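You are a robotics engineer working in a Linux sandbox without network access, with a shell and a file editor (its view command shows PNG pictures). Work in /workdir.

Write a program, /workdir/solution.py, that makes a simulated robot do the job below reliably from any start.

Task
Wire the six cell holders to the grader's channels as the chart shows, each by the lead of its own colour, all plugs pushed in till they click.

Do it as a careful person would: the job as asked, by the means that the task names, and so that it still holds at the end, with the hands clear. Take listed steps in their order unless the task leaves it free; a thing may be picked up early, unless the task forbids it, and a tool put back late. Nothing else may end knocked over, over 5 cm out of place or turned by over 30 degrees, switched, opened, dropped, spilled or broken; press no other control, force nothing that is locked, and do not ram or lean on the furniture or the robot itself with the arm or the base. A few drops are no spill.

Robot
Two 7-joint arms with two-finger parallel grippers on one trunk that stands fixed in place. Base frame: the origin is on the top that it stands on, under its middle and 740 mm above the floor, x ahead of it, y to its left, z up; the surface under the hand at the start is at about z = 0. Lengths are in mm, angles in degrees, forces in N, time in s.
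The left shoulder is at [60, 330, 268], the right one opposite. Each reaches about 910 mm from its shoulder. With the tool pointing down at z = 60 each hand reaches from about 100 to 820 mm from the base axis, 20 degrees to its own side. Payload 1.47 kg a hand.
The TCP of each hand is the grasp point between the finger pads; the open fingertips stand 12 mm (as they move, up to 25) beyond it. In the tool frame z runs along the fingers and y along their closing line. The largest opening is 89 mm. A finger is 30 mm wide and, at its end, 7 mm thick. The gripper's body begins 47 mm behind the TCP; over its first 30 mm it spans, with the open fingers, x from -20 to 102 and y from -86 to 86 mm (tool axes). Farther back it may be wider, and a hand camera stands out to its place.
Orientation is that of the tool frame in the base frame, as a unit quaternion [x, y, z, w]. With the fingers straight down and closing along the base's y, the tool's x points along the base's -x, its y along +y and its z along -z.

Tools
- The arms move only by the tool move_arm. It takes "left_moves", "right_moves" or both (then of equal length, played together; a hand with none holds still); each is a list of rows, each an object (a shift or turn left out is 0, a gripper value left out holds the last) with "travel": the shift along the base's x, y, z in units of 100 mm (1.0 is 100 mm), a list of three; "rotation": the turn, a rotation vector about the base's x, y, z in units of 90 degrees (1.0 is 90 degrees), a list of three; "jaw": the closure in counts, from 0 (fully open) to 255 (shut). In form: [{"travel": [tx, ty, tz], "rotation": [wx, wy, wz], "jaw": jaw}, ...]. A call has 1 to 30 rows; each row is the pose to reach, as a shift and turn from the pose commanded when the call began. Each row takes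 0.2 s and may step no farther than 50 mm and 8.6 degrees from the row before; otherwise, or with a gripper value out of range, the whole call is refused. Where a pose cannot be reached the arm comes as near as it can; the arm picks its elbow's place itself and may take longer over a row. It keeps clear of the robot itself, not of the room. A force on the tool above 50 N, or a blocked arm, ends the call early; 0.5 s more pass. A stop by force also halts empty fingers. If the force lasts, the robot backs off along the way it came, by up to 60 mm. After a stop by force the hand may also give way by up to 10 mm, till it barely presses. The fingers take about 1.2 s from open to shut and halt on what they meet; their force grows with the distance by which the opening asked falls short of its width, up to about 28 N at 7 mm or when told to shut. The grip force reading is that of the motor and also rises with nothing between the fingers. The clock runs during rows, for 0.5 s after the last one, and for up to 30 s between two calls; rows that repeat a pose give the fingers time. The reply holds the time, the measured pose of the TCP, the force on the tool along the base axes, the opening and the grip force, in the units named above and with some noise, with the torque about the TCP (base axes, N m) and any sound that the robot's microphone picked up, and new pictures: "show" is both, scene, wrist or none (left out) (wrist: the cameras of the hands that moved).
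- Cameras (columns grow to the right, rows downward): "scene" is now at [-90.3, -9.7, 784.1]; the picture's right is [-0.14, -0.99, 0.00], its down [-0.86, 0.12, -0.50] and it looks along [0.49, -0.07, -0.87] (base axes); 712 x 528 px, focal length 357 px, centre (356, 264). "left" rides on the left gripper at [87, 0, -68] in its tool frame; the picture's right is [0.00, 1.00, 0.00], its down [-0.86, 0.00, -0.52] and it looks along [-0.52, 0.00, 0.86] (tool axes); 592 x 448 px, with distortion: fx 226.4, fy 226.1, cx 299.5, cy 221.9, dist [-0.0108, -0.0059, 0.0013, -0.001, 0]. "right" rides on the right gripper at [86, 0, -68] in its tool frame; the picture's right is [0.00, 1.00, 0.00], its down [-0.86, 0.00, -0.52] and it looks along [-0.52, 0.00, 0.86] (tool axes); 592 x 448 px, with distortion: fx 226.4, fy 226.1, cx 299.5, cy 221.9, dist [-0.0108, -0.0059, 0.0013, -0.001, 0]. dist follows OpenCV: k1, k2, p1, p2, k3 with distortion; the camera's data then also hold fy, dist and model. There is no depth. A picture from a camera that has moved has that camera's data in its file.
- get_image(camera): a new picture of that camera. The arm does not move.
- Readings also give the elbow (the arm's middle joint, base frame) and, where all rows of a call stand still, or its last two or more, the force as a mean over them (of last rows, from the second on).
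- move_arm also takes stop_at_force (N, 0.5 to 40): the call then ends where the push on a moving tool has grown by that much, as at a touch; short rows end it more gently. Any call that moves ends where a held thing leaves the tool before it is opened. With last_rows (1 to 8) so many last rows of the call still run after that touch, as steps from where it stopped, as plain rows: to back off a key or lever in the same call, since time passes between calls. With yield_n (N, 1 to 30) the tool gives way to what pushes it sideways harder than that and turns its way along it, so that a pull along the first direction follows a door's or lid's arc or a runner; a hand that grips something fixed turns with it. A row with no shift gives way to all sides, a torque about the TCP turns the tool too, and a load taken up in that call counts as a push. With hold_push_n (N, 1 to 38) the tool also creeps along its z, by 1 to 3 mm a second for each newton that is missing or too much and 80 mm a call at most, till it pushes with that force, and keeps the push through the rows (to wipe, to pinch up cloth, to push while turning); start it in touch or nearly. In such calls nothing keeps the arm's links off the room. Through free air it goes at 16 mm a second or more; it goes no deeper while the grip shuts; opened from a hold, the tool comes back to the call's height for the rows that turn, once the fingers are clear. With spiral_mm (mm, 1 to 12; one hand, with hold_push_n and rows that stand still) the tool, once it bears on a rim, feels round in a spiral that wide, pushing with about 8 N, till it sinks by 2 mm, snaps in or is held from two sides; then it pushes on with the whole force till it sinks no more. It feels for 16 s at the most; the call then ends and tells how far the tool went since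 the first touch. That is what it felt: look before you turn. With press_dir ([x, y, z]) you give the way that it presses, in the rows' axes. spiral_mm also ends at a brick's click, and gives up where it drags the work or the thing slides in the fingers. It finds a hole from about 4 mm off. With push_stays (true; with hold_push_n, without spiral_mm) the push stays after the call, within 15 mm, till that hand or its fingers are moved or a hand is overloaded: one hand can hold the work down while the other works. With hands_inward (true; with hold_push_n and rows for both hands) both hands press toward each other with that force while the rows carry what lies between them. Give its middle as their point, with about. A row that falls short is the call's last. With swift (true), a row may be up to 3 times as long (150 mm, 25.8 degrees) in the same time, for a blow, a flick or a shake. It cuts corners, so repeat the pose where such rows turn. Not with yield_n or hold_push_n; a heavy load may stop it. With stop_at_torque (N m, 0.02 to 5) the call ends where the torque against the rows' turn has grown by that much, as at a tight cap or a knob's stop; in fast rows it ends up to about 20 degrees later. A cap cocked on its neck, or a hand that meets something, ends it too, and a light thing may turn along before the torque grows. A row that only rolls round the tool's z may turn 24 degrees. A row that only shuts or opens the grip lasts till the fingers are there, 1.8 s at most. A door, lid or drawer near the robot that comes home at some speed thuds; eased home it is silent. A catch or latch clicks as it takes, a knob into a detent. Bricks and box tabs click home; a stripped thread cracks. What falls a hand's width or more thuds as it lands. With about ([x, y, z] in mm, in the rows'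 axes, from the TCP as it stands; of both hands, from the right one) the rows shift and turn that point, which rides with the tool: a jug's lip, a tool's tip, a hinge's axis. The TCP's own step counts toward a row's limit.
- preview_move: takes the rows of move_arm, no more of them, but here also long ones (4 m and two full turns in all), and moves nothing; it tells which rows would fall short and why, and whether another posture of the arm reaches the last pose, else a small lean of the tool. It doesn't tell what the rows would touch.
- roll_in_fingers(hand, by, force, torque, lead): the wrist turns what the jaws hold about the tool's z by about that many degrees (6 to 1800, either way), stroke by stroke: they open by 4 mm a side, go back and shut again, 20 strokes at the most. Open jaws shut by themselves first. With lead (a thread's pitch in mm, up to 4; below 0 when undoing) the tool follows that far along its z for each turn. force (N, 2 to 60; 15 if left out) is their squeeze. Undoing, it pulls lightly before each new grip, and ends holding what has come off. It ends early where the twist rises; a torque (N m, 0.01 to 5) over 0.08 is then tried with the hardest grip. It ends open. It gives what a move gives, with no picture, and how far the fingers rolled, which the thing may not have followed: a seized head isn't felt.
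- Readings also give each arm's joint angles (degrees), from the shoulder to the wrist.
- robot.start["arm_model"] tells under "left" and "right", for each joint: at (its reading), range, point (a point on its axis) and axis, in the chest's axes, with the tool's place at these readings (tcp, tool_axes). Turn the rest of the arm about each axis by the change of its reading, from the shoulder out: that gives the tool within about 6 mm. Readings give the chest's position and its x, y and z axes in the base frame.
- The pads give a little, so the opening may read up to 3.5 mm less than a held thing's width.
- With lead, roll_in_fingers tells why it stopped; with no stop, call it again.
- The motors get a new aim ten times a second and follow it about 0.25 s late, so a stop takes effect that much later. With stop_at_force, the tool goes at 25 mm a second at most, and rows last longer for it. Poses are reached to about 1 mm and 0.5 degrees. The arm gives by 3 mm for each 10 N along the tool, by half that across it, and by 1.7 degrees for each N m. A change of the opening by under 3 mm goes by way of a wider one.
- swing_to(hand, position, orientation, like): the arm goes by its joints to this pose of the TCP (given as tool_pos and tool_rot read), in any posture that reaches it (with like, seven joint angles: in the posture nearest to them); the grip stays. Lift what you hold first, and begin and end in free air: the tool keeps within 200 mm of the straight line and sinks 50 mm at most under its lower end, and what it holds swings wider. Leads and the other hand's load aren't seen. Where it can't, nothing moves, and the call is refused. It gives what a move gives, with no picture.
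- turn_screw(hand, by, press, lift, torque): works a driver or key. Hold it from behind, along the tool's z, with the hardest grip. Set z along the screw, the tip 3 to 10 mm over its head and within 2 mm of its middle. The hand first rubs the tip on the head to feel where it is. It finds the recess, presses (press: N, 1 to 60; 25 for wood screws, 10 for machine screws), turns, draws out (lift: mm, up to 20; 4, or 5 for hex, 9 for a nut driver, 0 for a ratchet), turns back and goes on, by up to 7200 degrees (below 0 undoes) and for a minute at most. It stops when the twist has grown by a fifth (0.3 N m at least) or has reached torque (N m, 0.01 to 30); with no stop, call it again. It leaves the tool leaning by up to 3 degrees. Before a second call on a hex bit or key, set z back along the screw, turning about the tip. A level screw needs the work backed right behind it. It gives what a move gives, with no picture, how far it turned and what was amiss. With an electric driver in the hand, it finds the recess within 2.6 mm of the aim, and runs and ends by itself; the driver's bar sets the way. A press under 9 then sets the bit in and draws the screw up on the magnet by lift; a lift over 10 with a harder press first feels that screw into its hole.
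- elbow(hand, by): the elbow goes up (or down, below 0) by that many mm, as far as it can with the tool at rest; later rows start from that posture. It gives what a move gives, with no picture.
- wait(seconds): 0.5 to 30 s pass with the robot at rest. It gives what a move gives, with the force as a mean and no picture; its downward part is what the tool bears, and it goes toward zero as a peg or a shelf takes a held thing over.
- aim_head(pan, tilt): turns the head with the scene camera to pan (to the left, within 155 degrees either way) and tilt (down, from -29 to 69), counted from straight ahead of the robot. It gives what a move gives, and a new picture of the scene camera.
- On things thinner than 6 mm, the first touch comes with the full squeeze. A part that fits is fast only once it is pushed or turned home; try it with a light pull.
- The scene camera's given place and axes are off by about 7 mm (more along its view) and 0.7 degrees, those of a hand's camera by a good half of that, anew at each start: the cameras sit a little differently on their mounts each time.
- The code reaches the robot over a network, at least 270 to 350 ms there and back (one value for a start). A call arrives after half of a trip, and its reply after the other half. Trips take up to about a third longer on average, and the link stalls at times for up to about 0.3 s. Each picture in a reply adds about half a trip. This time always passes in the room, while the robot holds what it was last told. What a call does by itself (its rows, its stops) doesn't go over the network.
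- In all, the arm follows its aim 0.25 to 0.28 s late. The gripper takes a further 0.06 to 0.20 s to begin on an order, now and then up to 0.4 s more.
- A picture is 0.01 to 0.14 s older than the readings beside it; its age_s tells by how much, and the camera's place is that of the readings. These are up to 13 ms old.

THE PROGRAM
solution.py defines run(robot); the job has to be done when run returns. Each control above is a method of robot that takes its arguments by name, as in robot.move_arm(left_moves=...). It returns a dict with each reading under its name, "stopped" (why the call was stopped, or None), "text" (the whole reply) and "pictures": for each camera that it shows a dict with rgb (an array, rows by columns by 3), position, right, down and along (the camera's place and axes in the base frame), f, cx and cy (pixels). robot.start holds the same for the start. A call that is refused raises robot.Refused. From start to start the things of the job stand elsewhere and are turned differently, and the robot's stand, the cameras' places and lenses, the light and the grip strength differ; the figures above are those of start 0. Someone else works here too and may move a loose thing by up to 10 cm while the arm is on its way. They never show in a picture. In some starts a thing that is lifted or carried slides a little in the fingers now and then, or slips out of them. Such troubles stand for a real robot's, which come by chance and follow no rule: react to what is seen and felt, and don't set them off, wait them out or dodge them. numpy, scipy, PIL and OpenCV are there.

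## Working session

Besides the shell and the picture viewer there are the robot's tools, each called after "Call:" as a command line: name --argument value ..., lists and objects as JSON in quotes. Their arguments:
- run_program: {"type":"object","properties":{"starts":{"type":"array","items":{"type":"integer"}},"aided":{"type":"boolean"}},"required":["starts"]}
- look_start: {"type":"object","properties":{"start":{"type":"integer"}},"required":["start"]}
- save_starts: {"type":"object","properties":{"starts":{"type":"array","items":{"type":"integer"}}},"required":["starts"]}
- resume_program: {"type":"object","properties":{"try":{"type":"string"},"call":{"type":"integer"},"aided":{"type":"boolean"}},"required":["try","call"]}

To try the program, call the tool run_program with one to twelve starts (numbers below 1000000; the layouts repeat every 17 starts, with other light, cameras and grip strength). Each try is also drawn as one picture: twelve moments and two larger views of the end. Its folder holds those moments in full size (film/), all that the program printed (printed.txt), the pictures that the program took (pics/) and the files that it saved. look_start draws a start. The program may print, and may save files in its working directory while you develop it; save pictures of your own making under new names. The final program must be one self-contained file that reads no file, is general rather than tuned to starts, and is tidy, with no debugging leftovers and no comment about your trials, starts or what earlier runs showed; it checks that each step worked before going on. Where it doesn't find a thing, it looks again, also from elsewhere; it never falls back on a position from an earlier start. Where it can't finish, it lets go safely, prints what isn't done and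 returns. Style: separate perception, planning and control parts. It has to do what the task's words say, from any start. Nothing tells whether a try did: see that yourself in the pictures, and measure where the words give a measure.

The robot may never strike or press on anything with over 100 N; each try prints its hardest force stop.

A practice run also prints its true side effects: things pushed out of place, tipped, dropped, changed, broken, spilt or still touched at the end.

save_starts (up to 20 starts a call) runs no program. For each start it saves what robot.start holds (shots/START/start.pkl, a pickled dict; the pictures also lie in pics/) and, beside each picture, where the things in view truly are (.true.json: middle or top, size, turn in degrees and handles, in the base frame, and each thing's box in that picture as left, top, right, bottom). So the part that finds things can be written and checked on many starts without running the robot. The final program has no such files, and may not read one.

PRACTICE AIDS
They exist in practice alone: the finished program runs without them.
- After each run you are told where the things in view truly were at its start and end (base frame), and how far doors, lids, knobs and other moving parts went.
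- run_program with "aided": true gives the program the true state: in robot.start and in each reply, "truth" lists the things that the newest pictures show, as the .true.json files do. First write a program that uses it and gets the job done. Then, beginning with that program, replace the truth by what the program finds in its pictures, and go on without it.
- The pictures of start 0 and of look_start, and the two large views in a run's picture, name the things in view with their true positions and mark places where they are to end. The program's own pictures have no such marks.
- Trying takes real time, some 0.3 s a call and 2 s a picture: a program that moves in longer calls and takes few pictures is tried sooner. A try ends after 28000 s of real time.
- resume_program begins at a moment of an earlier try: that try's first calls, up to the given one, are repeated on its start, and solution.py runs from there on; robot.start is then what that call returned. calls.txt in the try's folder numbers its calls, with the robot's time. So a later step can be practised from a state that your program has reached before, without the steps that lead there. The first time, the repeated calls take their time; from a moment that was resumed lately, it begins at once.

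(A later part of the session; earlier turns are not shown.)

```bash
cd /workdir; ls; ls tries 2>/dev/null | tail -20; wc -l src/*.py; python tmp/rounds.py 023 | head -250
```

```text
dev
pics
runs
shots
solution.py
src
start0
tmp
  179 src/a_model.py
  291 src/b_perception.py
  355 src/c_plugs.py
  487 src/d_planning.py
  239 src/e_control.py
  503 src/f_job.py
 2054 total
== 023_start0
  101 P yel(376,-140,87) l>5 @104 g13.3 (-0.25,1.0) OK swing
  161 P gre(315,40,-87) r>10 @164 INDIRECT g13.3 lay aside [310.4 29.7 25.1] swing
  179 P gre(315,24,-84) r>10 @182 INDIRECT g13.1 lay aside [311.1 28.9 27.2]
  258 P pur(231,-74,126) l>8 @262 g12.6 (-0.5,1.0) OK swing
  281 P pur(273,-104,159) r>11 @285 g13.1 (-0.5,0.0) OK END [0, 1, 2, 3, 4, 5, 6, 7, 8, 9, 10, 11] failed 
== 023_start1
  19 P gre(300,4,-57) r>7 @22 * down[1,0,-3] g13.0 (-1.0,0.0) OK
  38 P gre(344,5,-66) r>10 @42 sw30 h1 * * slid[28,2,0] !!the cables do not give way
  50 D gre(254,47,23) l>116 @54 h0 g3.4
  72 P gre(276,-91,9) r>10 @76 z10 g13.2 (-0.5,8.0) OK
  95 P red(331,-93,-90) r>4 @98 down[2,1,0] g12.6 (-0.75,1.0) OK
  155 P blu(217,-103,-150) r>2 @159 g13.0 (-2.0,-1.0) OK swing
  176 P whi(286,-185,87) l>3 @180 g12.8 (-1.25,0.0) OK swing
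  197 P whi(330,-189,108) l>1 @200 sw20 slid[-1,0,-1] g12.8 (1.0,-6.0) OK
  256 P pur(272,-167,87) r>8 @259 g13.3 haul [314.6 -464.7 552.9] (1.5,0.0) OK
  283 P pur(255,-450,-96) r>11 @286 g13.4 (1.0,0.0) OK END [0, 1, 2, 3, 4, 5, 6, 7, 8, 9, 10, 11] failed 
== 023_start2
  19 P yel(363,-160,114) l>5 @23 g13.2 (-1.75,0.0) OK swing
  41 P yel(410,-142,60) r>9 @45 roll19 h4 * down[0,-1,-4] !!something is under the fingers
  51 D yel(326,-215,7) r>116 @54 h0 g3.0 *
  71 P yel(230,-56,66) r>9 @74 dip20 z11 h1 g12.9 (2.0,0.0) OK
  93 P pur(250,-149,117) l>8 @97 down[2,0,1] g13.2 (-1.5,1.0) OK swing
  115 P pur(224,-161,111) r>11 @119 sw60 h1 slid[0,0,0] g14.6 * pull3 * pull5 !!the lead is caught
  137 D pur(286,-298,117) r>148 @141 h0 g3.8 * pull1 *
  182 P gre(278,84,-81) r>7 @185 h1 down[0,2,-2] g13.3 (-0.75,0.0) OK
  201 P gre(326,87,-93) r>10 @204 h1 INDIRECT g12.7 lay aside [210.7 102.1 29.6] * swing
  219 P gre(221,112,-6) r>10 @223 dip30 z14 h1 g13.2 (2.75,10.0) OK
  284 P whi(332,-59,123) l>3 @288 sw5 down[1,-2,0] slid[1,-1,2] g12.8 (8.0,-45.0) sits badly lay aside [349.2 -19.4 18.8]
  306 P whi(350,-14,27) l>3 @309 z10 g13.1 haul [214.5 105.9 552.8] (6.75,-28.0) sits badly lay aside [349. -19.5 18.9] *
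  333 P whi(340,-12,15) l>3 @336 h6 * down[0,1,-4] !!something is under the fingers
  342 P whi(214,84,111) l>3 @345 g13.1 haul [214.5 105.9 553.4] (6.75,-25.0) sits badly lay aside [234.5 78.8 18.2] * swing
  369 P whi(212,79,96) l>3 @372 g18.2 !!the fingers did not close on the plug alone
  381 P blu(248,-14,-156) r>6 @385 g12.7 (-2.25,-1.0) OK swing
  402 P blu(268,-128,-117) r>2 @405 h2 g13.2 (-1.25,5.0) OK
  423 P whi(269,75,45) l>3 @427 dip-10 sw30 slid[0,0,1] g12.8 haul [234.5 105.9 549.7] (-3.5,8.0) OK
  453 P whi(311,20,132) l>1 @456 dip10 z10 down[2,0,0] g17.5 !!the fingers did not close on the plug alone
  463 P whi(314,21,135) l>1 @466 z11 g17.7 !!the fingers did not close on the plug alone
  475 D whi(377,-9,-172) l>76 @479 h3 down[-1,2,1] g3.3 swing
  499 D whi(349,-1,166) l>60 @503 h0 g3.2
  521 P whi(311,6,153) l>1 @525 dip10 z9 g18.0 !!the fingers did not close on the plug alone
  533 D whi(376,-15,179) l>68 @537 h1 g3.2
  554 P whi(291,34,132) l>1 @557 g13.1 (-2.75,0.0) OK gap0:-0.75/1.0/0.56 END [0, 1, 2, 3, 4, 5, 6, 7, 8, 9, 10, 11] failed 
== 023_start4
  19 P whi(289,-269,96) r>3 @22 g13.2 None lay aside [285.5 78.8 27. ]
  81 P whi(289,72,84) l>3 @85 g12.7 (-0.5,3.0) OK swing
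  102 P whi(229,-254,123) l>1 @105 sw5 h6 down[-2,0,-2] slid[-2,1,-2] g13.1 * pull2 * pull4 * !!the lead is caught
  122 P whi(232,-266,114) l>1 @125 dip-10 z15 g12.7 (-1.5,8.0) OK
  145 P red(260,-149,-99) r>4 @148 sw5 h7 slid[-2,-1,0] g13.6 haul [245.4 -14.8 549.4] * pull1 * pull1 * pull1 * pull0 * pull1 !!the plug slipped out
  168 P pur(175,-190,102) l>8 @172 g13.2 haul [265.4 45.2 552.1] pull2 (-0.5,1.0) OK
  202 P pur(381,-262,0) r>8 g13.3 <pop> note unplugged 0.74 ['pop'] haul [265.1 -494.8 552. ] pull4 (2.5,2.0) OK
  228 P pur(281,-195,-12) r>11 @232 z10 b0.64/0.74 sw60 h30 !!cables lie about the plug
  234 D pur(232,-249,97) r>100 @237 h0 g2.9 pull1 swing
  303 P yel(332,-75,45) r>9 @307 z10 h8 down[2,0,0] g13.2 (-1.25,9.0) OK
  324 D red(283,-71,-131) l>76 @329 h0 g2.5 swing
  373 P red(382,-90,0) r>4 g13.4 <pop> note unplugged 1.67 ['pop'] haul [245.4 -14.8 552. ] (-0.75,3.0) OK
  398 P red(245,-61,75) l>0 @402 down[-1,-3,0] g13.5 (-0.25,1.0) OK swing
  421 P blu(156,-129,-90) r>6 @425 roll-7 down[0,2,-2] g13.6 (0.75,1.0) OK
  443 P blu(122,-128,-78) r>2 @446 down[0,0,-2] g13.3 (-1.5,1.0) OK swing gap3:1.75/1.0/0.96 gap7:1.75/1.0/0.87 swing END [0, 1, 2, 3, 4, 5, 6, 7, 8, 9, 10, 11] failed 
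== 023_start6
  61 P yel(362,-134,87) l>5 @64 sw5 slid[1,0,0] g12.7 (-2.0,1.0) OK swing
  124 P gre(343,47,-63) r>10 @128 down[0,0,-2] g13.1 (3.25,0.0) OK
  188 P red(275,-40,-126) r>4 @191 h1 * down[0,1,-3] g13.3 (-0.25,0.0) OK swing
  209 P red(294,-99,-108) l>0 @213 h4 * down[0,0,-2] g12.7 (-0.75,39.0) sits badly lay aside [349.1 264.7 29.5] swing
  231 P red(354,251,-33) l>0 @235 z10 g13.2 (-1.0,12.0) OK
  250 P blu(304,-146,-144) r>6 @254 dip10 sw44 h1 slid[0,0,0] g13.4 pull2 (-3.0,-12.0) sits badly lay aside [320.3 -10.3 32. ] * pull3 * pull4 * pull4 !!the lead is caught *
  276 P blu(338,-70,-18) l>6 swing @281 dip-15 z30 sw19 h7 slid[1,-1,-1] g17.8 !!the fingers did not close on the plug alone
  290 P blu(314,-93,-60) r>6 @294 dip-15 z19 sw19 h6 slid[0,1,0] g13.2 (-10.0,-30.0) sits badly lay aside [339.5 -11.1 39.4] * pull2 * pull3 * pull4 * pull3 * pull4 * pull4 * pull4 !!the lead is caught
  325 P blu(215,571,-15) l>6 @329 dip-15 z23 b0.18/0.02 !!the plug is no longer there
  331 P blu(123,570,0) l>6 @335 dip-15 z10 b0.2/-0.28 !!the plug is no longer there
  337 P blu(122,570,0) l>6 @341 dip-15 z10 b0.22/-0.31 !!the plug is no longer there
  343 D blu(327,47,86) l>284 @346 h2 * down[0,-1,-3] g3.3 * pull3 * pull5 !!the lead is caught
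  363 D blu(286,-43,-60) r>156 @367 h0 g3.5 swing
  385 P blu(235,-48,-90) r>6 @388 dip40 z17 g18.1 !!the fingers did not close on the plug alone swing
  396 P blu(235,-48,-90) r>6 @399 dip40 z17 g17.5 !!the fingers did not close on the plug alone swing
  409 D blu(306,29,-128) l>172 @414 h0 g2.8 swing
  433 P blu(309,-91,-78) r>6 @437 z12 b0.71/0.85 sw35 h6 slid[0,0,0] g13.4 haul [215.2 -55.1 549.5] * pull3 * pull5 note snag at [284.2 -85. 113.8] (0.0,-25.0) sits badly lay aside [280. -30.5 29.1] * pull2 * pull4 !!the lead is caught *
  462 D blu(291,-22,-115) l>284 @467 h0 g3.2
  489 P blu(197,114,-93) r>6 @493 dip30 z14 g13.1 haul [215.2 -55.1 552.7] (-0.75,1.0) OK
  518 P blu(262,-80,120) l>2 @522 dip20 z14 h1 g13.1 (1.25,13.0) OK END [0, 1, 2, 3, 4, 5, 6, 7, 8, 9, 10, 11] failed 
== 023_start7
  20 P yel(317,-215,78) l>5 @24 g13.2 (-1.0,0.0) OK swing
  41 P yel(360,-205,96) r>9 @45 roll19 g14.5 (-4.0,1.0) OK
  62 P gre(298,-42,-84) r>7 @65 h1 g13.3 (-0.75,0.0) OK
  82 P gre(342,-37,-96) r>10 @85 roll12 INDIRECT * g13.0 lay aside [259.8 -30.3 27.1]
  99 P gre(260,-39,-48) r>10 @103 down[0,0,-2] g18.3 !!the fingers did not close on the plug alone
  112 D gre(260,21,-145) l>76 @117 h0 g3.0 swing
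  135 P gre(238,30,117) r>10 @139 dip15 z10 g13.3 (0.5,6.0) OK
  195 P red(224,-198,-90) r>4 @198 h6 * down[1,1,-3] !!something is under the fingers
  204 D red(198,-86,-68) r>116 @207 h0 g3.5
  226 P red(285,76,48) l>4 @230 g13.2 haul [264.9 144.5 552.7] (-1.75,-3.0) OK
  273 P whi(275,-249,108) r>3 @277 b0.6/0.41 sw55 slid[0,0,-1] g13.0 None lay aside [298.8 -35.4 29.5]
  294 P whi(306,-35,12) r>3 @297 z11 g13.2 (-2.5,13.0) OK
  313 P whi(217,-246,117) l>1 @317 h1 g13.1 (-1.0,2.0) OK
  335 P pur(178,-206,105) l>8 @338 g13.3 haul [184.9 104.5 552.1] (-0.75,-1.0) OK
  361 P pur(163,77,96) r>11 @365 g13.3 (-1.75,-1.0) OK END [0, 1, 2, 3, 4, 5, 6, 7, 8, 9, 10, 11] failed 
== 023_start9
  19 P pur(301,-205,84) l>8 @23 g13.1 (-1.75,0.0) OK swing
  84 P gre(275,78,-30) r>10 @88 g13.3 (-0.5,39.0) sits badly lay aside [270. -190.9 26.8]
  104 P gre(282,-204,-12) r>10 @108 dip20 z12 g13.1 (1.0,4.0) OK
  167 P yel(372,-99,111) l>5 @171 sw45 slid[0,1,-1] g13.1 pull3 (-2.0,0.0) OK swing
  190 P yel(410,-84,117) r>9 @194 roll22 g14.4 * pull2 pull0 (-3.5,2.0) OK
  214 P blu(170,31,-114) r>6 @217 g13.1 haul [214.5 4.5 552.4] (-2.0,0.0) OK swing
  241 P blu(222,-28,117) l>2 @245 g13.4 (-1.0,1.0) OK swing
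  262 D whi(303,-160,119) l>68 @265 h0 g3.5
  282 P whi(288,31,144) l>3 @285 g18.0 !!the fingers did not close on the plug alone
  294 P whi(283,-91,162) l>3 @298 sw45 h1 * * slid[-30,0,0] !!the cables do not give way swing
  308 D whi(329,-4,-59) r>132 @312 h0 g3.1
  329 P whi(171,66,-135) r>3 @332 g12.8 haul [194.5 -75.5 552.4] (0.75,1.0) OK
  354 P whi(197,-55,-78) l>1 @358 g17.2 !!the fingers did not close on the plug alone swing
  366 D whi(270,55,-152) l>156 @370 h0 g3.2 swing
  390 P whi(265,101,-48) l>1 @393 sw5 slid[4,-1,-1] g12.5 (0.5,-1.0) OK END [0, 1, 2, 3, 4, 5, 6, 7, 8, 9, 10, 11] failed 
== 023_start10
  19 P whi(236,5,54) l>3 @23 g13.4 (8.0,-44.0) sits badly lay aside [259.2 29.7 18.2]
  40 P whi(269,-19,63) l>3 @43 h7 down[-2,-1,-1] g12.8 (3.5,-1.0) OK
  81 P red(334,10,-96) r>4 @85 g12.7 (-3.0,-1.0) OK swing
  102 P red(373,6,-96) l>0 @106 g12.7 (-1.0,41.0) sits badly lay aside [349.1 374.9 26. ]
  124 P red(359,374,48) l>0 @128 dip-10 z9 h1 g17.3 !!the fingers did not close on the plug alone
  138 D red(306,317,74) l>84 @141 h0 g3.0
  160 P red(284,379,156) l>0 @163 h1 INDIRECT g17.9 !!the fingers did not close on the plug alone
  173 D red(255,314,70) l>132 @177 h0 g3.3
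  197 P red(268,-2,-108) l>0 @200 down[2,0,-1] g18.1 !!the fingers did not close on the plug alone
  208 P red(268,-2,-105) l>0 @211 down[0,2,0] g17.6 !!the fingers did not close on the plug alone
  220 P red(430,59,0) l>4 g12.8 <pop> note unplugged 0.76 ['pop'] haul [214.1 54.9 552. ] (-3.75,-11.0) sits badly lay aside [348.8 29.6 30.4]
  242 P red(361,4,-45) r>4 @246 dip-10 g13.0 haul [314. -185.1 551.6] (-2.0,-2.0) OK
  271 D red(278,-66,-148) l>76 @276 h0 g3.1 swing
  297 P red(264,-112,-63) l>0 @300 down[2,-2,-1] g18.0 !!the fingers did not close on the plug alone
  309 P red(264,-111,-63) l>0 @312 g18.3 !!the fingers did not close on the plug alone
  319 D red(309,-14,-46) r>172 @323 h0 g3.7
  340 D red(288,-62,169) l>84 swing @345 h0 g3.5 * swing
  365 P red(292,2,144) l>0 @368 INDIRECT g18.1 !!the fingers did not close on the plug alone
  377 P red(430,59,0) l>4 g13.5 <pop> note unplugged 1.09 ['pop'] haul [214.1 54.9 552. ] (-1.0,0.0) OK
  401 P red(307,14,168) l>0 @404 b0.29/0.06 !!the plug is no longer there
  405 D red(361,14,-167) l>196 @409 None !!the cable does not lie free there
  411 P red(307,15,168) l>0 @414 b0.27/0.16 !!the plug is no longer there
  415 D red(287,31,102) l>108 @418 h0 down[2,-1,2] g4.0 * pull2 * pull4 !!the lead is caught *
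  434 D red(385,72,172) l>188 @438 h0 g3.1 * pull2 * pull4 * pull3 * pull3 * pull3 * pull3 * pull3 * pull3 !!the lead is caught *
  466 P red(248,46,-144) l>0 @469 sw30 slid[2,0,0] g13.1 (0.75,0.0) OK swing
  510 P yel(409,-97,102) r>9 @514 roll19 g14.1 (-2.5,3.0) OK swing
  534 P pur(264,-149,87) l>8 @538 g13.3 (-2.0,0.0) OK swing
  557 P pur(219,-137,75) r>11 @561 b0.63/0.69 sw40 slid[2,2,-1] g13.0 * pull5 !!the lead is caught * shed [222.4 -144.6 125.3] [3.5, 3.1, -1.0] * shed [220.7 -146.4 117.8] [3.9, 2.8, -0.3]
  582 D pur(201,-215,86) l>76 @586 h0 g2.8
  606 P pur(349,-301,-57) r>11 @611 down[0,2,-1] g13.0 (1.5,0.0) OK
  630 P gre(274,90,-105) r>7 @633 g13.2 (-3.0,-1.0) OK swing
  651 P gre(320,73,-150) l>10 @655 down[1,2,-1] g12.7 (-0.5,38.0) sits badly lay aside [330. -129.1 27.3]
  672 P gre(345,-137,45) r>10 swing @677 roll7 h8 g12.8 (0.75,-1.0) OK
  694 P blu(189,121,-84) r>6 @697 g12.9 (-3.0,-2.0) OK END [0, 1, 3, 4, 5, 6, 7, 8, 9, 10, 11] failed 13
== 023_start12
  19 P whi(319,-183,87) l>3 @23 g12.9 (-2.75,-5.0) OK swing
  79 P pur(200,-101,90) r>11 @83 g13.2 (-1.0,0.0) OK swing
  103 P red(353,-56,-75) r>4 @106 roll7 h6 g13.2 (-2.25,0.0) OK
  124 P red(316,-47,-87) l>0 @128 sw5 h7 down[1,0,-3] slid[1,0,0] g13.4 (0.75,0.0) OK
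  169 P gre(282,19,-72) r>10 @173 sw35 slid[1,0,0] g13.0 (-0.5,0.0) OK
  192 D yel(204,-158,63) l>188 @196 h0 g3.6 swing
  216 P yel(270,-84,-117) r>5 @220 b0.63/0.66 !!the plug has no room
  258 D yel(226,-156,71) l>124 @261 h0 g3.6
  279 D yel(333,-252,138) r>212 @284 h0 g3.3 * swing
  321 P yel(215,-176,102) r>9 @325 g13.3 (-0.75,0.0) OK END [0, 1, 2, 3, 4, 5, 6, 7, 8, 9, 10, 11] failed 
== 023_start14
  40 P red(354,18,-105) l>0 @44 roll-19 h1 g14.6 (0.25,-2.0) OK swing
  81 P whi(257,-92,120) l>1 @84 dip-10 g13.0 (-3.5,9.0) OK
  121 P gre(381,-170,0) r>7 g13.5 <pop> note unplugged 1.78 ['pop'] haul [265. -86. 552.] (-0.25,2.0) OK
  209 D yel(326,-273,92) r>76 @213 h0 g3.6
  231 P yel(198,-140,144) l>5 @235 g12.8 haul [184.8 174. 552.1] (-1.25,0.0) OK swing
  260 P yel(181,183,174) r>9 @264 g13.3 (-2.25,12.0) OK
  282 P pur(180,-194,105) l>8 @286 g13.2 haul [204.8 194. 552.5] (-0.5,0.0) OK
  310 P pur(194,166,87) r>11 @314 g13.2 (-1.0,2.0) OK gap8:-1.75/1.0/0.98 gap9:-1.75/1.0/0.77 gap11:-1.75/1.0/0.98 END [0, 1, 2, 3, 4, 5, 6, 7, 8, 9, 10, 11] failed 
== 023_start15
  72 P gre(378,13,-111) r>10 @75 h2 INDIRECT g12.5 lay aside [314.5 -48.9 29.2]
  89 P gre(317,-55,-114) r>10 @92 dip10 h4 INDIRECT g12.9 lay aside [314.5 -49.6 26.5] *
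  106 P gre(317,-59,-108) r>10 @109 dip20 z11 h1 INDIRECT g12.7 lay aside [314.6 -69.5 29.6]
  124 P gre(317,-78,-105) r>10 @127 dip15 z11 h2 INDIRECT g13.3 lay aside [314.6 -90. 29.2] *
  140 P gre(318,-98,-99) r>10 @143 dip20 z11 h4 g13.2 (2.25,41.0) sits badly lay aside [308.1 -215.7 27.1] *
  160 P gre(311,-224,3) r>10 @164 g13.2 (-0.5,38.0) sits badly lay aside [308. -235.7 26.6] swing
  181 P gre(315,-238,0) r>10 @185 g13.1 (-0.5,38.0) sits badly lay aside [334.6 -301.9 27.3] swing
  201 P gre(332,-306,42) r>10 @204 g13.1 (-1.75,37.0) sits badly lay aside [334.6 -302. 27.5]
  219 P gre(333,-307,51) r>10 @222 g13.0 (-2.25,37.0) sits badly lay aside [334.6 -302.3 28.4]
  257 P red(263,-226,-90) r>4 @260 sw45 slid[0,0,0] g5.9 !!the fingers did not close on the plug alone
  268 P red(267,-186,-105) r>4 @271 sw10 h1 slid[0,1,-1] g13.0 (-1.75,0.0) OK swing
  290 D red(350,64,-22) l>148 @294 h0 g3.1 * pull1 * pull3 * pull4 * pull4 !!the lead is caught
  314 D red(236,16,16) l>180 @317 h0 g3.6
  334 P red(378,6,-12) l>0 @338 roll-7 h2 <pop, thud> <<stopped in row 1 (left hand): the force on the tool passed its limit at 136 N (the>> g32.6 !!the fingers did not close on the plug alone gap0:3.0/0.0/0.0 gap2:-1.75/0.15/0.0 gap4:10.0/0.0/0.0 gap5:-0.5/0.0/0.0 gap6:6.5/0.0/0.0 gap8:-2.0/0.0/0.01 gap9:-1.25/0.18/0.0 gap11:5.25/0.0/0.0 pressed 4 0.0 0.0 [-0.2 -0.4 -0. ] [', thud']
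  361 P red(400,47,27) l>4 @364 b0.62/0.68 h16 * down[0,-1,-6] !!something is under the fingers
  369 P yel(370,-207,111) r>5 @373 sw35 slid[0,-1,0] g12.5 (0.25,0.0) OK
  391 P yel(410,-193,114) r>9 @394 roll19 * g14.3 (-4.0,0.0) OK
  409 P pur(226,-152,90) l>8 swing @414 g13.1 (-0.75,0.0) OK
  429 P pur(188,-158,96) r>11 @433 g13.1 (-0.25,-1.0) OK swing
  484 D red(252,-60,53) l>188 @488 h0 g2.7
  506 P red(334,-62,-60) r>4 @510 dip30 z16 !!the plug has no room
  513 P red(334,-61,-60) l>4 @516 dip30 z14 !!the plug has no room swing
  518 P red(330,-39,117) l>4 @521 dip30 z14 sw52 h2 * * slid[-18,0,-12] !!the cables do not give way
  528 D red(211,-124,177) l>268 @532 h0 g3.6
  549 P red(341,1,33) l>4 @552 dip-10 g13.4 (-2.5,1.0) OK
  568 P red(229,-142,-9) l>0 @572 h1 * down[0,0,-16] !!something is under the fingers
  578 P red(247,-136,-57) l>0 @581 g17.8 !!the fingers did not close on the plug alone
  588 P red(431,9,0) l>4 g12.7 <pop> note unplugged 0.77 [', thud', 'pop'] haul [314.5 244.3 552. ] (-1.25,-1.0) OK
  609 P red(302,161,57) l>0 @613 sw35 slid[0,0,0] g17.2 !!the fingers did not close on the plug alone
  622 D red(304,26,38) l>156 @625 h0 g2.8 * pull1 * END [1, 2, 3, 4, 5, 6, 7, 8, 9, 10, 11] failed 10
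== 023_start16
  62 P whi(280,-89,93) l>3 @65 dip-10 g13.2 (-4.5,6.0) OK
  83 P whi(324,-85,81) l>1 @86 dip-10 g13.0 (-4.5,11.0) OK
  122 P pur(168,-172,102) r>11 @126 down[0,0,-2] g13.1 (0.75,-2.0) OK swing
  146 P yel(370,-100,90) l>5 @150 g12.7 (-1.0,0.0) OK swing
  212 P gre(286,12,-66) r>10 @216 roll7 h19 !!cables lie about the plug
  218 D gre(298,144,176) l>180 @222 h0 g3.3 swing
  241 P gre(335,11,57) r>10 @245 dip20 z11 sw14 slid[-2,-2,-1] g12.6 (-1.5,-1.0) OK
  284 P blu(233,-58,-126) r>2 @287 g13.0 (-2.5,-1.0) OK END [0, 1, 2, 3, 4, 5, 6, 7, 8, 9, 10, 11] failed 
```

```bash
cd /workdir; cat src/a_model.py src/e_control.py
```

```text
"""Wire six cell holders to the channels of a cell grader, as its chart shows.

The parts: what is known of the things and the hands, perception, planning, control, the job.
Lengths are in mm, angles in degrees, forces in N; places are in the base frame unless named
otherwise.
"""
from contextlib import suppress
from dataclasses import dataclass, field, replace
from functools import cache, cached_property
from itertools import combinations, permutations, product

import cv2
import numpy as np
from scipy.ndimage import maximum_filter1d
from scipy.optimize import least_squares, linear_sum_assignment
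from scipy.spatial.transform import Rotation

# ======================================================================================
# The things and the hands
# ======================================================================================

UP = np.array([0.0, 0.0, 1.0])

# The colour of each lead as a multiple of the bench top's (red, green, blue).
TINTS = {
    "red": (1.33, 0.52, 0.60),
    "yellow": (1.58, 1.45, 0.57),
    "green": (0.57, 1.12, 0.88),
    "blue": (0.55, 0.87, 1.85),
    "purple": (0.86, 0.58, 1.62),
    "white": (1.60, 1.68, 2.10),
}
COLOURS = tuple(TINTS)

# The rail's frame: origin in the middle of its row of sockets, x into them, y left, z up.
SOCKET_HEIGHT = 36.0
SOCKET_Y = np.array([318, 249, 180, 107.5, 64.5, 21.5, -21.5, -64.5, -107.5, -180, -249, -318])
HOLDERS = (0, 1, 2, 9, 10, 11)
CHANNELS = (3, 4, 5, 6, 7, 8)
RAIL_BOXES = (
    ((0, -138, -36), (105, 138, 45)),  # grader
    ((-1, -348, -36), (102, 348, 21)),  # holders
    ((-3, -382, -36), (110, 382, -30)),  # base plate
    ((110, -200, -36), (260, 200, 60)),  # the chart's stand
    ((145, -200, 60), (260, 200, 320)),  # chart
)
CHART_FOOT = np.array([155.0, 0.0, 49.0])
CHART_LEAN = 21.0

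FULL_OPENING = 89.0
FINGERS_DOWN = np.diag([-1.0, 1.0, -1.0])


def turn(axis, degrees):
    return Rotation.from_euler(axis, degrees, degrees=True).as_matrix()


def wrapped(degrees):
    return (degrees + 180.0) % 360.0 - 180.0


def direction(heading):
    return turn("z", heading)[:, 0]


def heading_of(way):
    return float(np.degrees(np.arctan2(way[1], way[0])))


def corners(low, high):
    return np.array(list(product(*zip(low, high))), float)


def ring(x, radius, count=12):
    angles = np.linspace(0, 2 * np.pi, count, endpoint=False)
    return np.c_[np.full(count, x), radius * np.cos(angles), radius * np.sin(angles)]


# A plug's frame: origin in the middle of its square body, x toward the pin.
BODY_HALF = np.array([14.0, 6.5, 6.5])
PIN_TIP, BOOT_END = 24.0, -24.0
PLUG_TOP = corners((-13.0, -5.7, 6.5), (13.0, 5.7, 6.5))[::2]
PLUG_BODY = np.concatenate([corners(-half, half) for half in BODY_HALF - 1.2 * (1 - np.eye(3))])
PLUG_BOOT = np.r_[ring(-14.0, 4.5), ring(BOOT_END, 3.0)]
PLUG_ROOM = corners((-15, -8, -7.5), (15, 8, 8))
CABLE_RADIUS, CABLE_LENGTH = 1.8, 510.0
PLUG_TAIL = np.r_[ring(BOOT_END, CABLE_RADIUS), ring(-32.0, CABLE_RADIUS)]


@dataclass(frozen=True)
class Frame:
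    origin: np.ndarray
    axes: np.ndarray

    def to_base(self, points):
        return self.origin + np.asarray(points, float) @ self.axes.T

    def to_local(self, points):
        return (np.asarray(points, float) - self.origin) @ self.axes

    def carrying(self, inner):
        return Frame(self.to_base(inner.origin), self.axes @ inner.axes)

    def holding(self, outer):
        return Frame(self.to_local(outer.origin), self.axes.T @ outer.axes)

    @property
    def heading(self):
        return heading_of(self.axes[:, 0])

    @property
    def dip(self):
        return float(np.degrees(np.arcsin(-self.axes[2, 0])))


def level_frame(origin, heading):
    return Frame(np.asarray(origin, float), turn("z", heading))


def dipped_frame(origin, heading, dip):
    return Frame(np.asarray(origin, float), turn("z", heading) @ turn("y", dip))


def resting_height(dip):
    """Of a plug's middle above the bench, with its nose dipped so far."""
    outline = np.r_[corners(-BODY_HALF, BODY_HALF), PLUG_BOOT, ring(PIN_TIP, 1.7)]
    return -(outline @ turn("y", dip)[2]).min()


@dataclass
class Rail:
    """The grader and the holders on their base plate."""

    frame: Frame
    holder_colours: dict
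    offsets: np.ndarray = field(default_factory=lambda: np.zeros((len(SOCKET_Y), 3)))

    def socket(self, index):
        place = np.array([0.0, SOCKET_Y[index], 0.0]) + self.offsets[index]
        return Frame(self.frame.to_base(place), self.frame.axes)

    def seated_plug(self, index):
        return Frame(self.socket(index).to_base([-BODY_HALF[0], 0, 0]), self.frame.axes)

    @property
    def bench_z(self):
        return self.frame.origin[2] - SOCKET_HEIGHT

    def solids(self):
        return [self.frame.to_base(corners(*box)) for box in RAIL_BOXES]


def fingertip_depth(opening):
    """How far the fingertips stand beyond the TCP; the fingers swing on links."""
    return 24.6 - (opening / 2 - 7.0) ** 2 / 110.0


def hand_parts(opening):
    """The corners of the hand's convex parts in the tool frame."""
    pad, tip = opening / 2, fingertip_depth(opening)
    link = min(pad + 52, 86.0)
    finger = [
        corners((-15, pad, tip - 10), (15, pad + 7, tip)),
        corners((-15, pad, tip - 43), (15, pad + 14, tip - 10)),
        np.r_[corners((-17, pad, tip - 50), (17, pad + 16, tip - 40)),
              corners((-15, 10, -56), (15, 30, -54))],
        np.r_[corners((-9, pad + 5, tip - 52), (9, pad + 15, tip - 42)),
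              corners((-9, link - 12, -52 - pad / 2), (9, link, -38 - pad / 2))],
    ]
    return finger + [part * [1, -1, 1] for part in finger] + [
        np.r_[corners((-21, -54, -49), (21, 54, -47)), corners((-38, -54, -150), (38, 54, -110))],
        corners((-58, -17, -123), (-33, 17, -80)),
    ]


CAMERA_HOUSING = corners((73, -17, -102), (112, 17, -62))
ARM_FOOT = ((-60, -60, -280), (60, 60, 60))  # about its shoulder
HEAD_POST = ((-90, -55, 0), (50, 55, 800))



# ======================================================================================
# Control
# ======================================================================================

LIGHT_PULL = 3.5
SAFE_PULL = 5.5  # under what draws a plug from its socket


class Setback(Exception):
    """A step did not work; the job goes on from a new look at the bench."""


class Snag(Setback):
    """A cable holds back what the hand carries."""


class OutOfReach(Setback):
    """This arm cannot do the step, though the other one may."""


class GiveUp(Exception):
    """The job cannot go on."""


class Rig:
    """The robot, its newest readings and the sounds that have not been dealt with yet."""

    def __init__(self, robot):
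        self.robot = robot
        self.readings = dict(robot.start)
        self.sounds = []

    def call(self, control, **arguments):
        reply = getattr(self.robot, control)(**arguments)
        self.readings.update(reply)
        if reply.get("heard"):
            self.sounds.append(str(reply["heard"]))
        return reply

    def heard(self, sound):
        """Whether this sound has come since it was last asked for."""
        others = [text.replace(sound, "") for text in self.sounds]
        came, self.sounds = others != self.sounds, [text for text in others if text]
        return came

    def arm(self, side):
        start = self.robot.start
        chest = Frame(np.array(start["chest position"]), np.array(start["chest axes"]).T)
        return Arm(side, chest.carrying(level_frame(start["arm_model"][side]["point"][0], 0)))


class Hand:
    """One arm with its gripper and camera."""

    def __init__(self, rig, side):
        self.rig, self.side = rig, side
        self.arm = rig.arm(side)
        self.mount = np.zeros(6)
        self.lag = np.zeros(6)  # of the measured state behind the commanded one
        self.gripping = False

    def reading(self, name):
        return self.rig.readings[f"{self.side}_{name}"]

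    @property
    def pose(self):
        return Frame(np.array(self.reading("tool_pos"), float),
                     Rotation.from_quat(self.reading("tool_rot")).as_matrix())

    @property
    def opening(self):
        return float(self.reading("width"))

    def solids(self):
        return [self.pose.to_base(part) for part in hand_parts(self.opening)]

    def state(self, pose):
        return np.r_[pose.origin, self.arm.angles(pose)]

    @property
    def commanded(self):
        state = self.state(self.pose) + self.lag
        return tool_pose(state[:3], *state[3:])

    def send(self, rows, goal=None, **options):
        """Play rows that end at a goal, or where they begin."""
        goal = goal or self.commanded
        reply = self.rig.call("move_arm", **{f"{self.side}_moves": rows}, **options)
        followed = not reply["stopped"] and self.miss(goal) < 6
        self.lag = 0.7 * followed * (self.state(goal) - self.state(self.pose))
        return reply

    def row(self, start, pose, opening):
        twist = Rotation.from_matrix(pose.axes @ start.axes.T).as_rotvec(degrees=True)
        row = {"travel": ((pose.origin - start.origin) / 100).tolist(),
               "rotation": (twist / 90).tolist()}
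        if opening is not None:
            row["jaw"] = jaw_counts(opening)
        return row

    def steps(self, poses, stride):
        """Poses along straight lines through the given ones, each within a row of the last."""
        states = [self.state(pose) for pose in (self.commanded, *poses)]
        for start, end in zip(states, states[1:]):
            change = end - start
            count = int(max(np.linalg.norm(change[:3]) / stride, np.abs(change[3:]).sum() / 7.0)) + 1
            for state in np.linspace(start, end, count + 1)[1:]:
                yield tool_pose(state[:3], *state[3:])

    def miss(self, pose):
        """The distance to a pose, counting a degree as three millimetres."""
        twist = Rotation.from_matrix(pose.axes @ self.pose.axes.T).magnitude()
        return max(np.linalg.norm(pose.origin - self.pose.origin), 3 * np.degrees(twist))

    def move(self, *poses, opening=None, stride=45.0, show="none", **options):
        """Go through the poses, till something stops the arm; returns the last reply."""
        steps = list(self.steps(poses, stride)) + [poses[-1]] * (show != "none")
        for batch in np.array_split(np.arange(len(steps)), len(steps) // 24 + 1):
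            start, goal = self.commanded, steps[batch[-1]]
            reply = self.send([self.row(start, steps[i], opening) for i in batch], goal,
                              show=show if batch[-1] == len(steps) - 1 else "none", **options)
            if reply["stopped"] or self.miss(goal) > 6:
                break
        return reply

    def settle(self, pose, tolerance):
        """Correct what the last move left over; tells whether the pose was reached."""
        for _ in range(2):
            if np.linalg.norm(pose.origin - self.pose.origin) < tolerance:
                break
            self.move(pose, stride=15.0)
        return self.miss(pose) < 3.5

    def way_to(self, pose, height):
        """The corners of a way to a pose that keeps at least at this height on its way across."""
        rise = [at_height(self.pose, height)] if self.pose.origin[2] < height - 5 else []
        over = [at_height(pose, height)] if pose.origin[2] < height - 5 else []
        return [*rise, *over, pose]

    def lift_off(self):
        """Leave the bench gently; if a cable comes along, give way and open wider to shed it."""
        for _ in range(3):
            if self.pose.origin[2] > CARRY_HEIGHT - 20:
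                return
            start = self.pose
            if self.move(at_height(start, CRUISE_HEIGHT), stride=25, stop_at_force=LIGHT_PULL)["stopped"]:
                log("shed", self.pose.origin, self.reading("force"))
                self.set_fingers(self.opening + 8)
                self.move(at_height(start, (start.origin[2] + self.pose.origin[2]) / 2), stride=15)

    def rise(self, height):
        """Go up; where the robot itself is in the way, slant toward the open middle."""
        if height > CARRY_HEIGHT:
            self.lift_off()
        middle = np.array([330.0, 100.0 * SIDES[self.side], 0.0])
        for slant in (0.0, 0.2, 0.4):
            if self.pose.origin[2] < height - 20:
                self.move(at_height(moved(self.pose, slant * (middle - self.pose.origin)), height),
                          stride=30)

    def travel(self, pose, height=CRUISE_HEIGHT, **options):
        """Go to a pose with empty fingers, which change their opening only once they are up."""
        for attempt in range(2):
            self.rise(height)
            if attempt:
                self.withdraw()
            reply = self.move(*self.way_to(pose, height), **options)
            if self.miss(pose) < 8:
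                return reply
        raise OutOfReach(f"the {self.side} arm cannot get there")

    def withdraw(self):
        """Go to the ready pose. A shoulder may overhang the hand; then first get level away."""
        ready = ready_pose(self.side)
        for shift in ((0, 0, 0), (45, 0, 0), (30, -30, -10), (0, 45, -10)):
            if self.miss(ready) > 8 and (self.pose.origin[0] < 300 or not any(shift)):
                inward = [1, -np.sign(self.pose.origin[1]), 1]
                self.move(moved(self.pose, np.multiply(shift, inward)))
                self.move(ready)
        self.swing_to(ready)

    def straighten(self):
        """High above the bench, bring the arm back to its usual posture if it has left that."""
        strayed = np.subtract(self.reading("joint angles"), self.arm.posture(self.pose))
        if self.pose.origin[2] > 230 and np.abs(strayed).max() > 55:
            self.swing_to(self.pose)

    def swing_to(self, pose):
        log("swing", self.pose.origin, np.array(self.reading("joint angles")))
        with suppress(self.rig.robot.Refused):
            self.rig.call("swing_to", hand=self.side, position=pose.origin.tolist(),
                          orientation=Rotation.from_matrix(pose.axes).as_quat().tolist(),
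                          like=[float(angle) for angle in self.arm.posture(pose)])
        self.lag = np.zeros(6)

    def carry(self, pose):
        """Move slowly, and only creep while a cable pulls; tells whether the pose was reached."""
        pull = 0.0
        for _ in range(8):
            if pull < 1.5:
                reply = self.move(pose, stride=25, stop_at_force=LIGHT_PULL)
            else:
                start, rest = self.state(self.pose), self.state(pose) - self.state(self.pose)
                state = start + rest * min(40 / self.miss(pose), 1)
                reply = self.move(tool_pose(state[:3], *state[3:]), stride=2,
                                  stop_at_force=max(SAFE_PULL - pull, 2))
            strained = reply["stopped"] or pull >= 1.5 or np.linalg.norm(self.reading("force")) > 2.5
            pull = self.pull() if strained else 0.0
            if pull > SAFE_PULL - 1.5:
                return False
            if self.miss(pose) < 5:
                return True
        return False

    def pull(self):
        self.send([{}] * 4)
        log("pull", self.reading("mean force"))
        return np.linalg.norm(self.reading("mean force"))

    def picture_from(self, pose, **options):
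        return self.travel(pose, show="wrist", **options)["pictures"].get(self.side) or self.picture()

    def picture(self):
        return self.send([{}], show="wrist")["pictures"][self.side]

    def set_fingers(self, opening):
        self.send([{"jaw": jaw_counts(opening)}])
        self.gripping = opening == 0

    def push(self, way, force, spiral):
        """Press along a way with a force, feeling for a hole in a spiral that wide."""
        self.send([{}] * 15, hold_push_n=force, press_dir=way.tolist(), spiral_mm=spiral)
        self.lag = np.zeros(6)


def jaw_counts(opening):
    return int(round(255 * (1 - opening / FULL_OPENING)))
```

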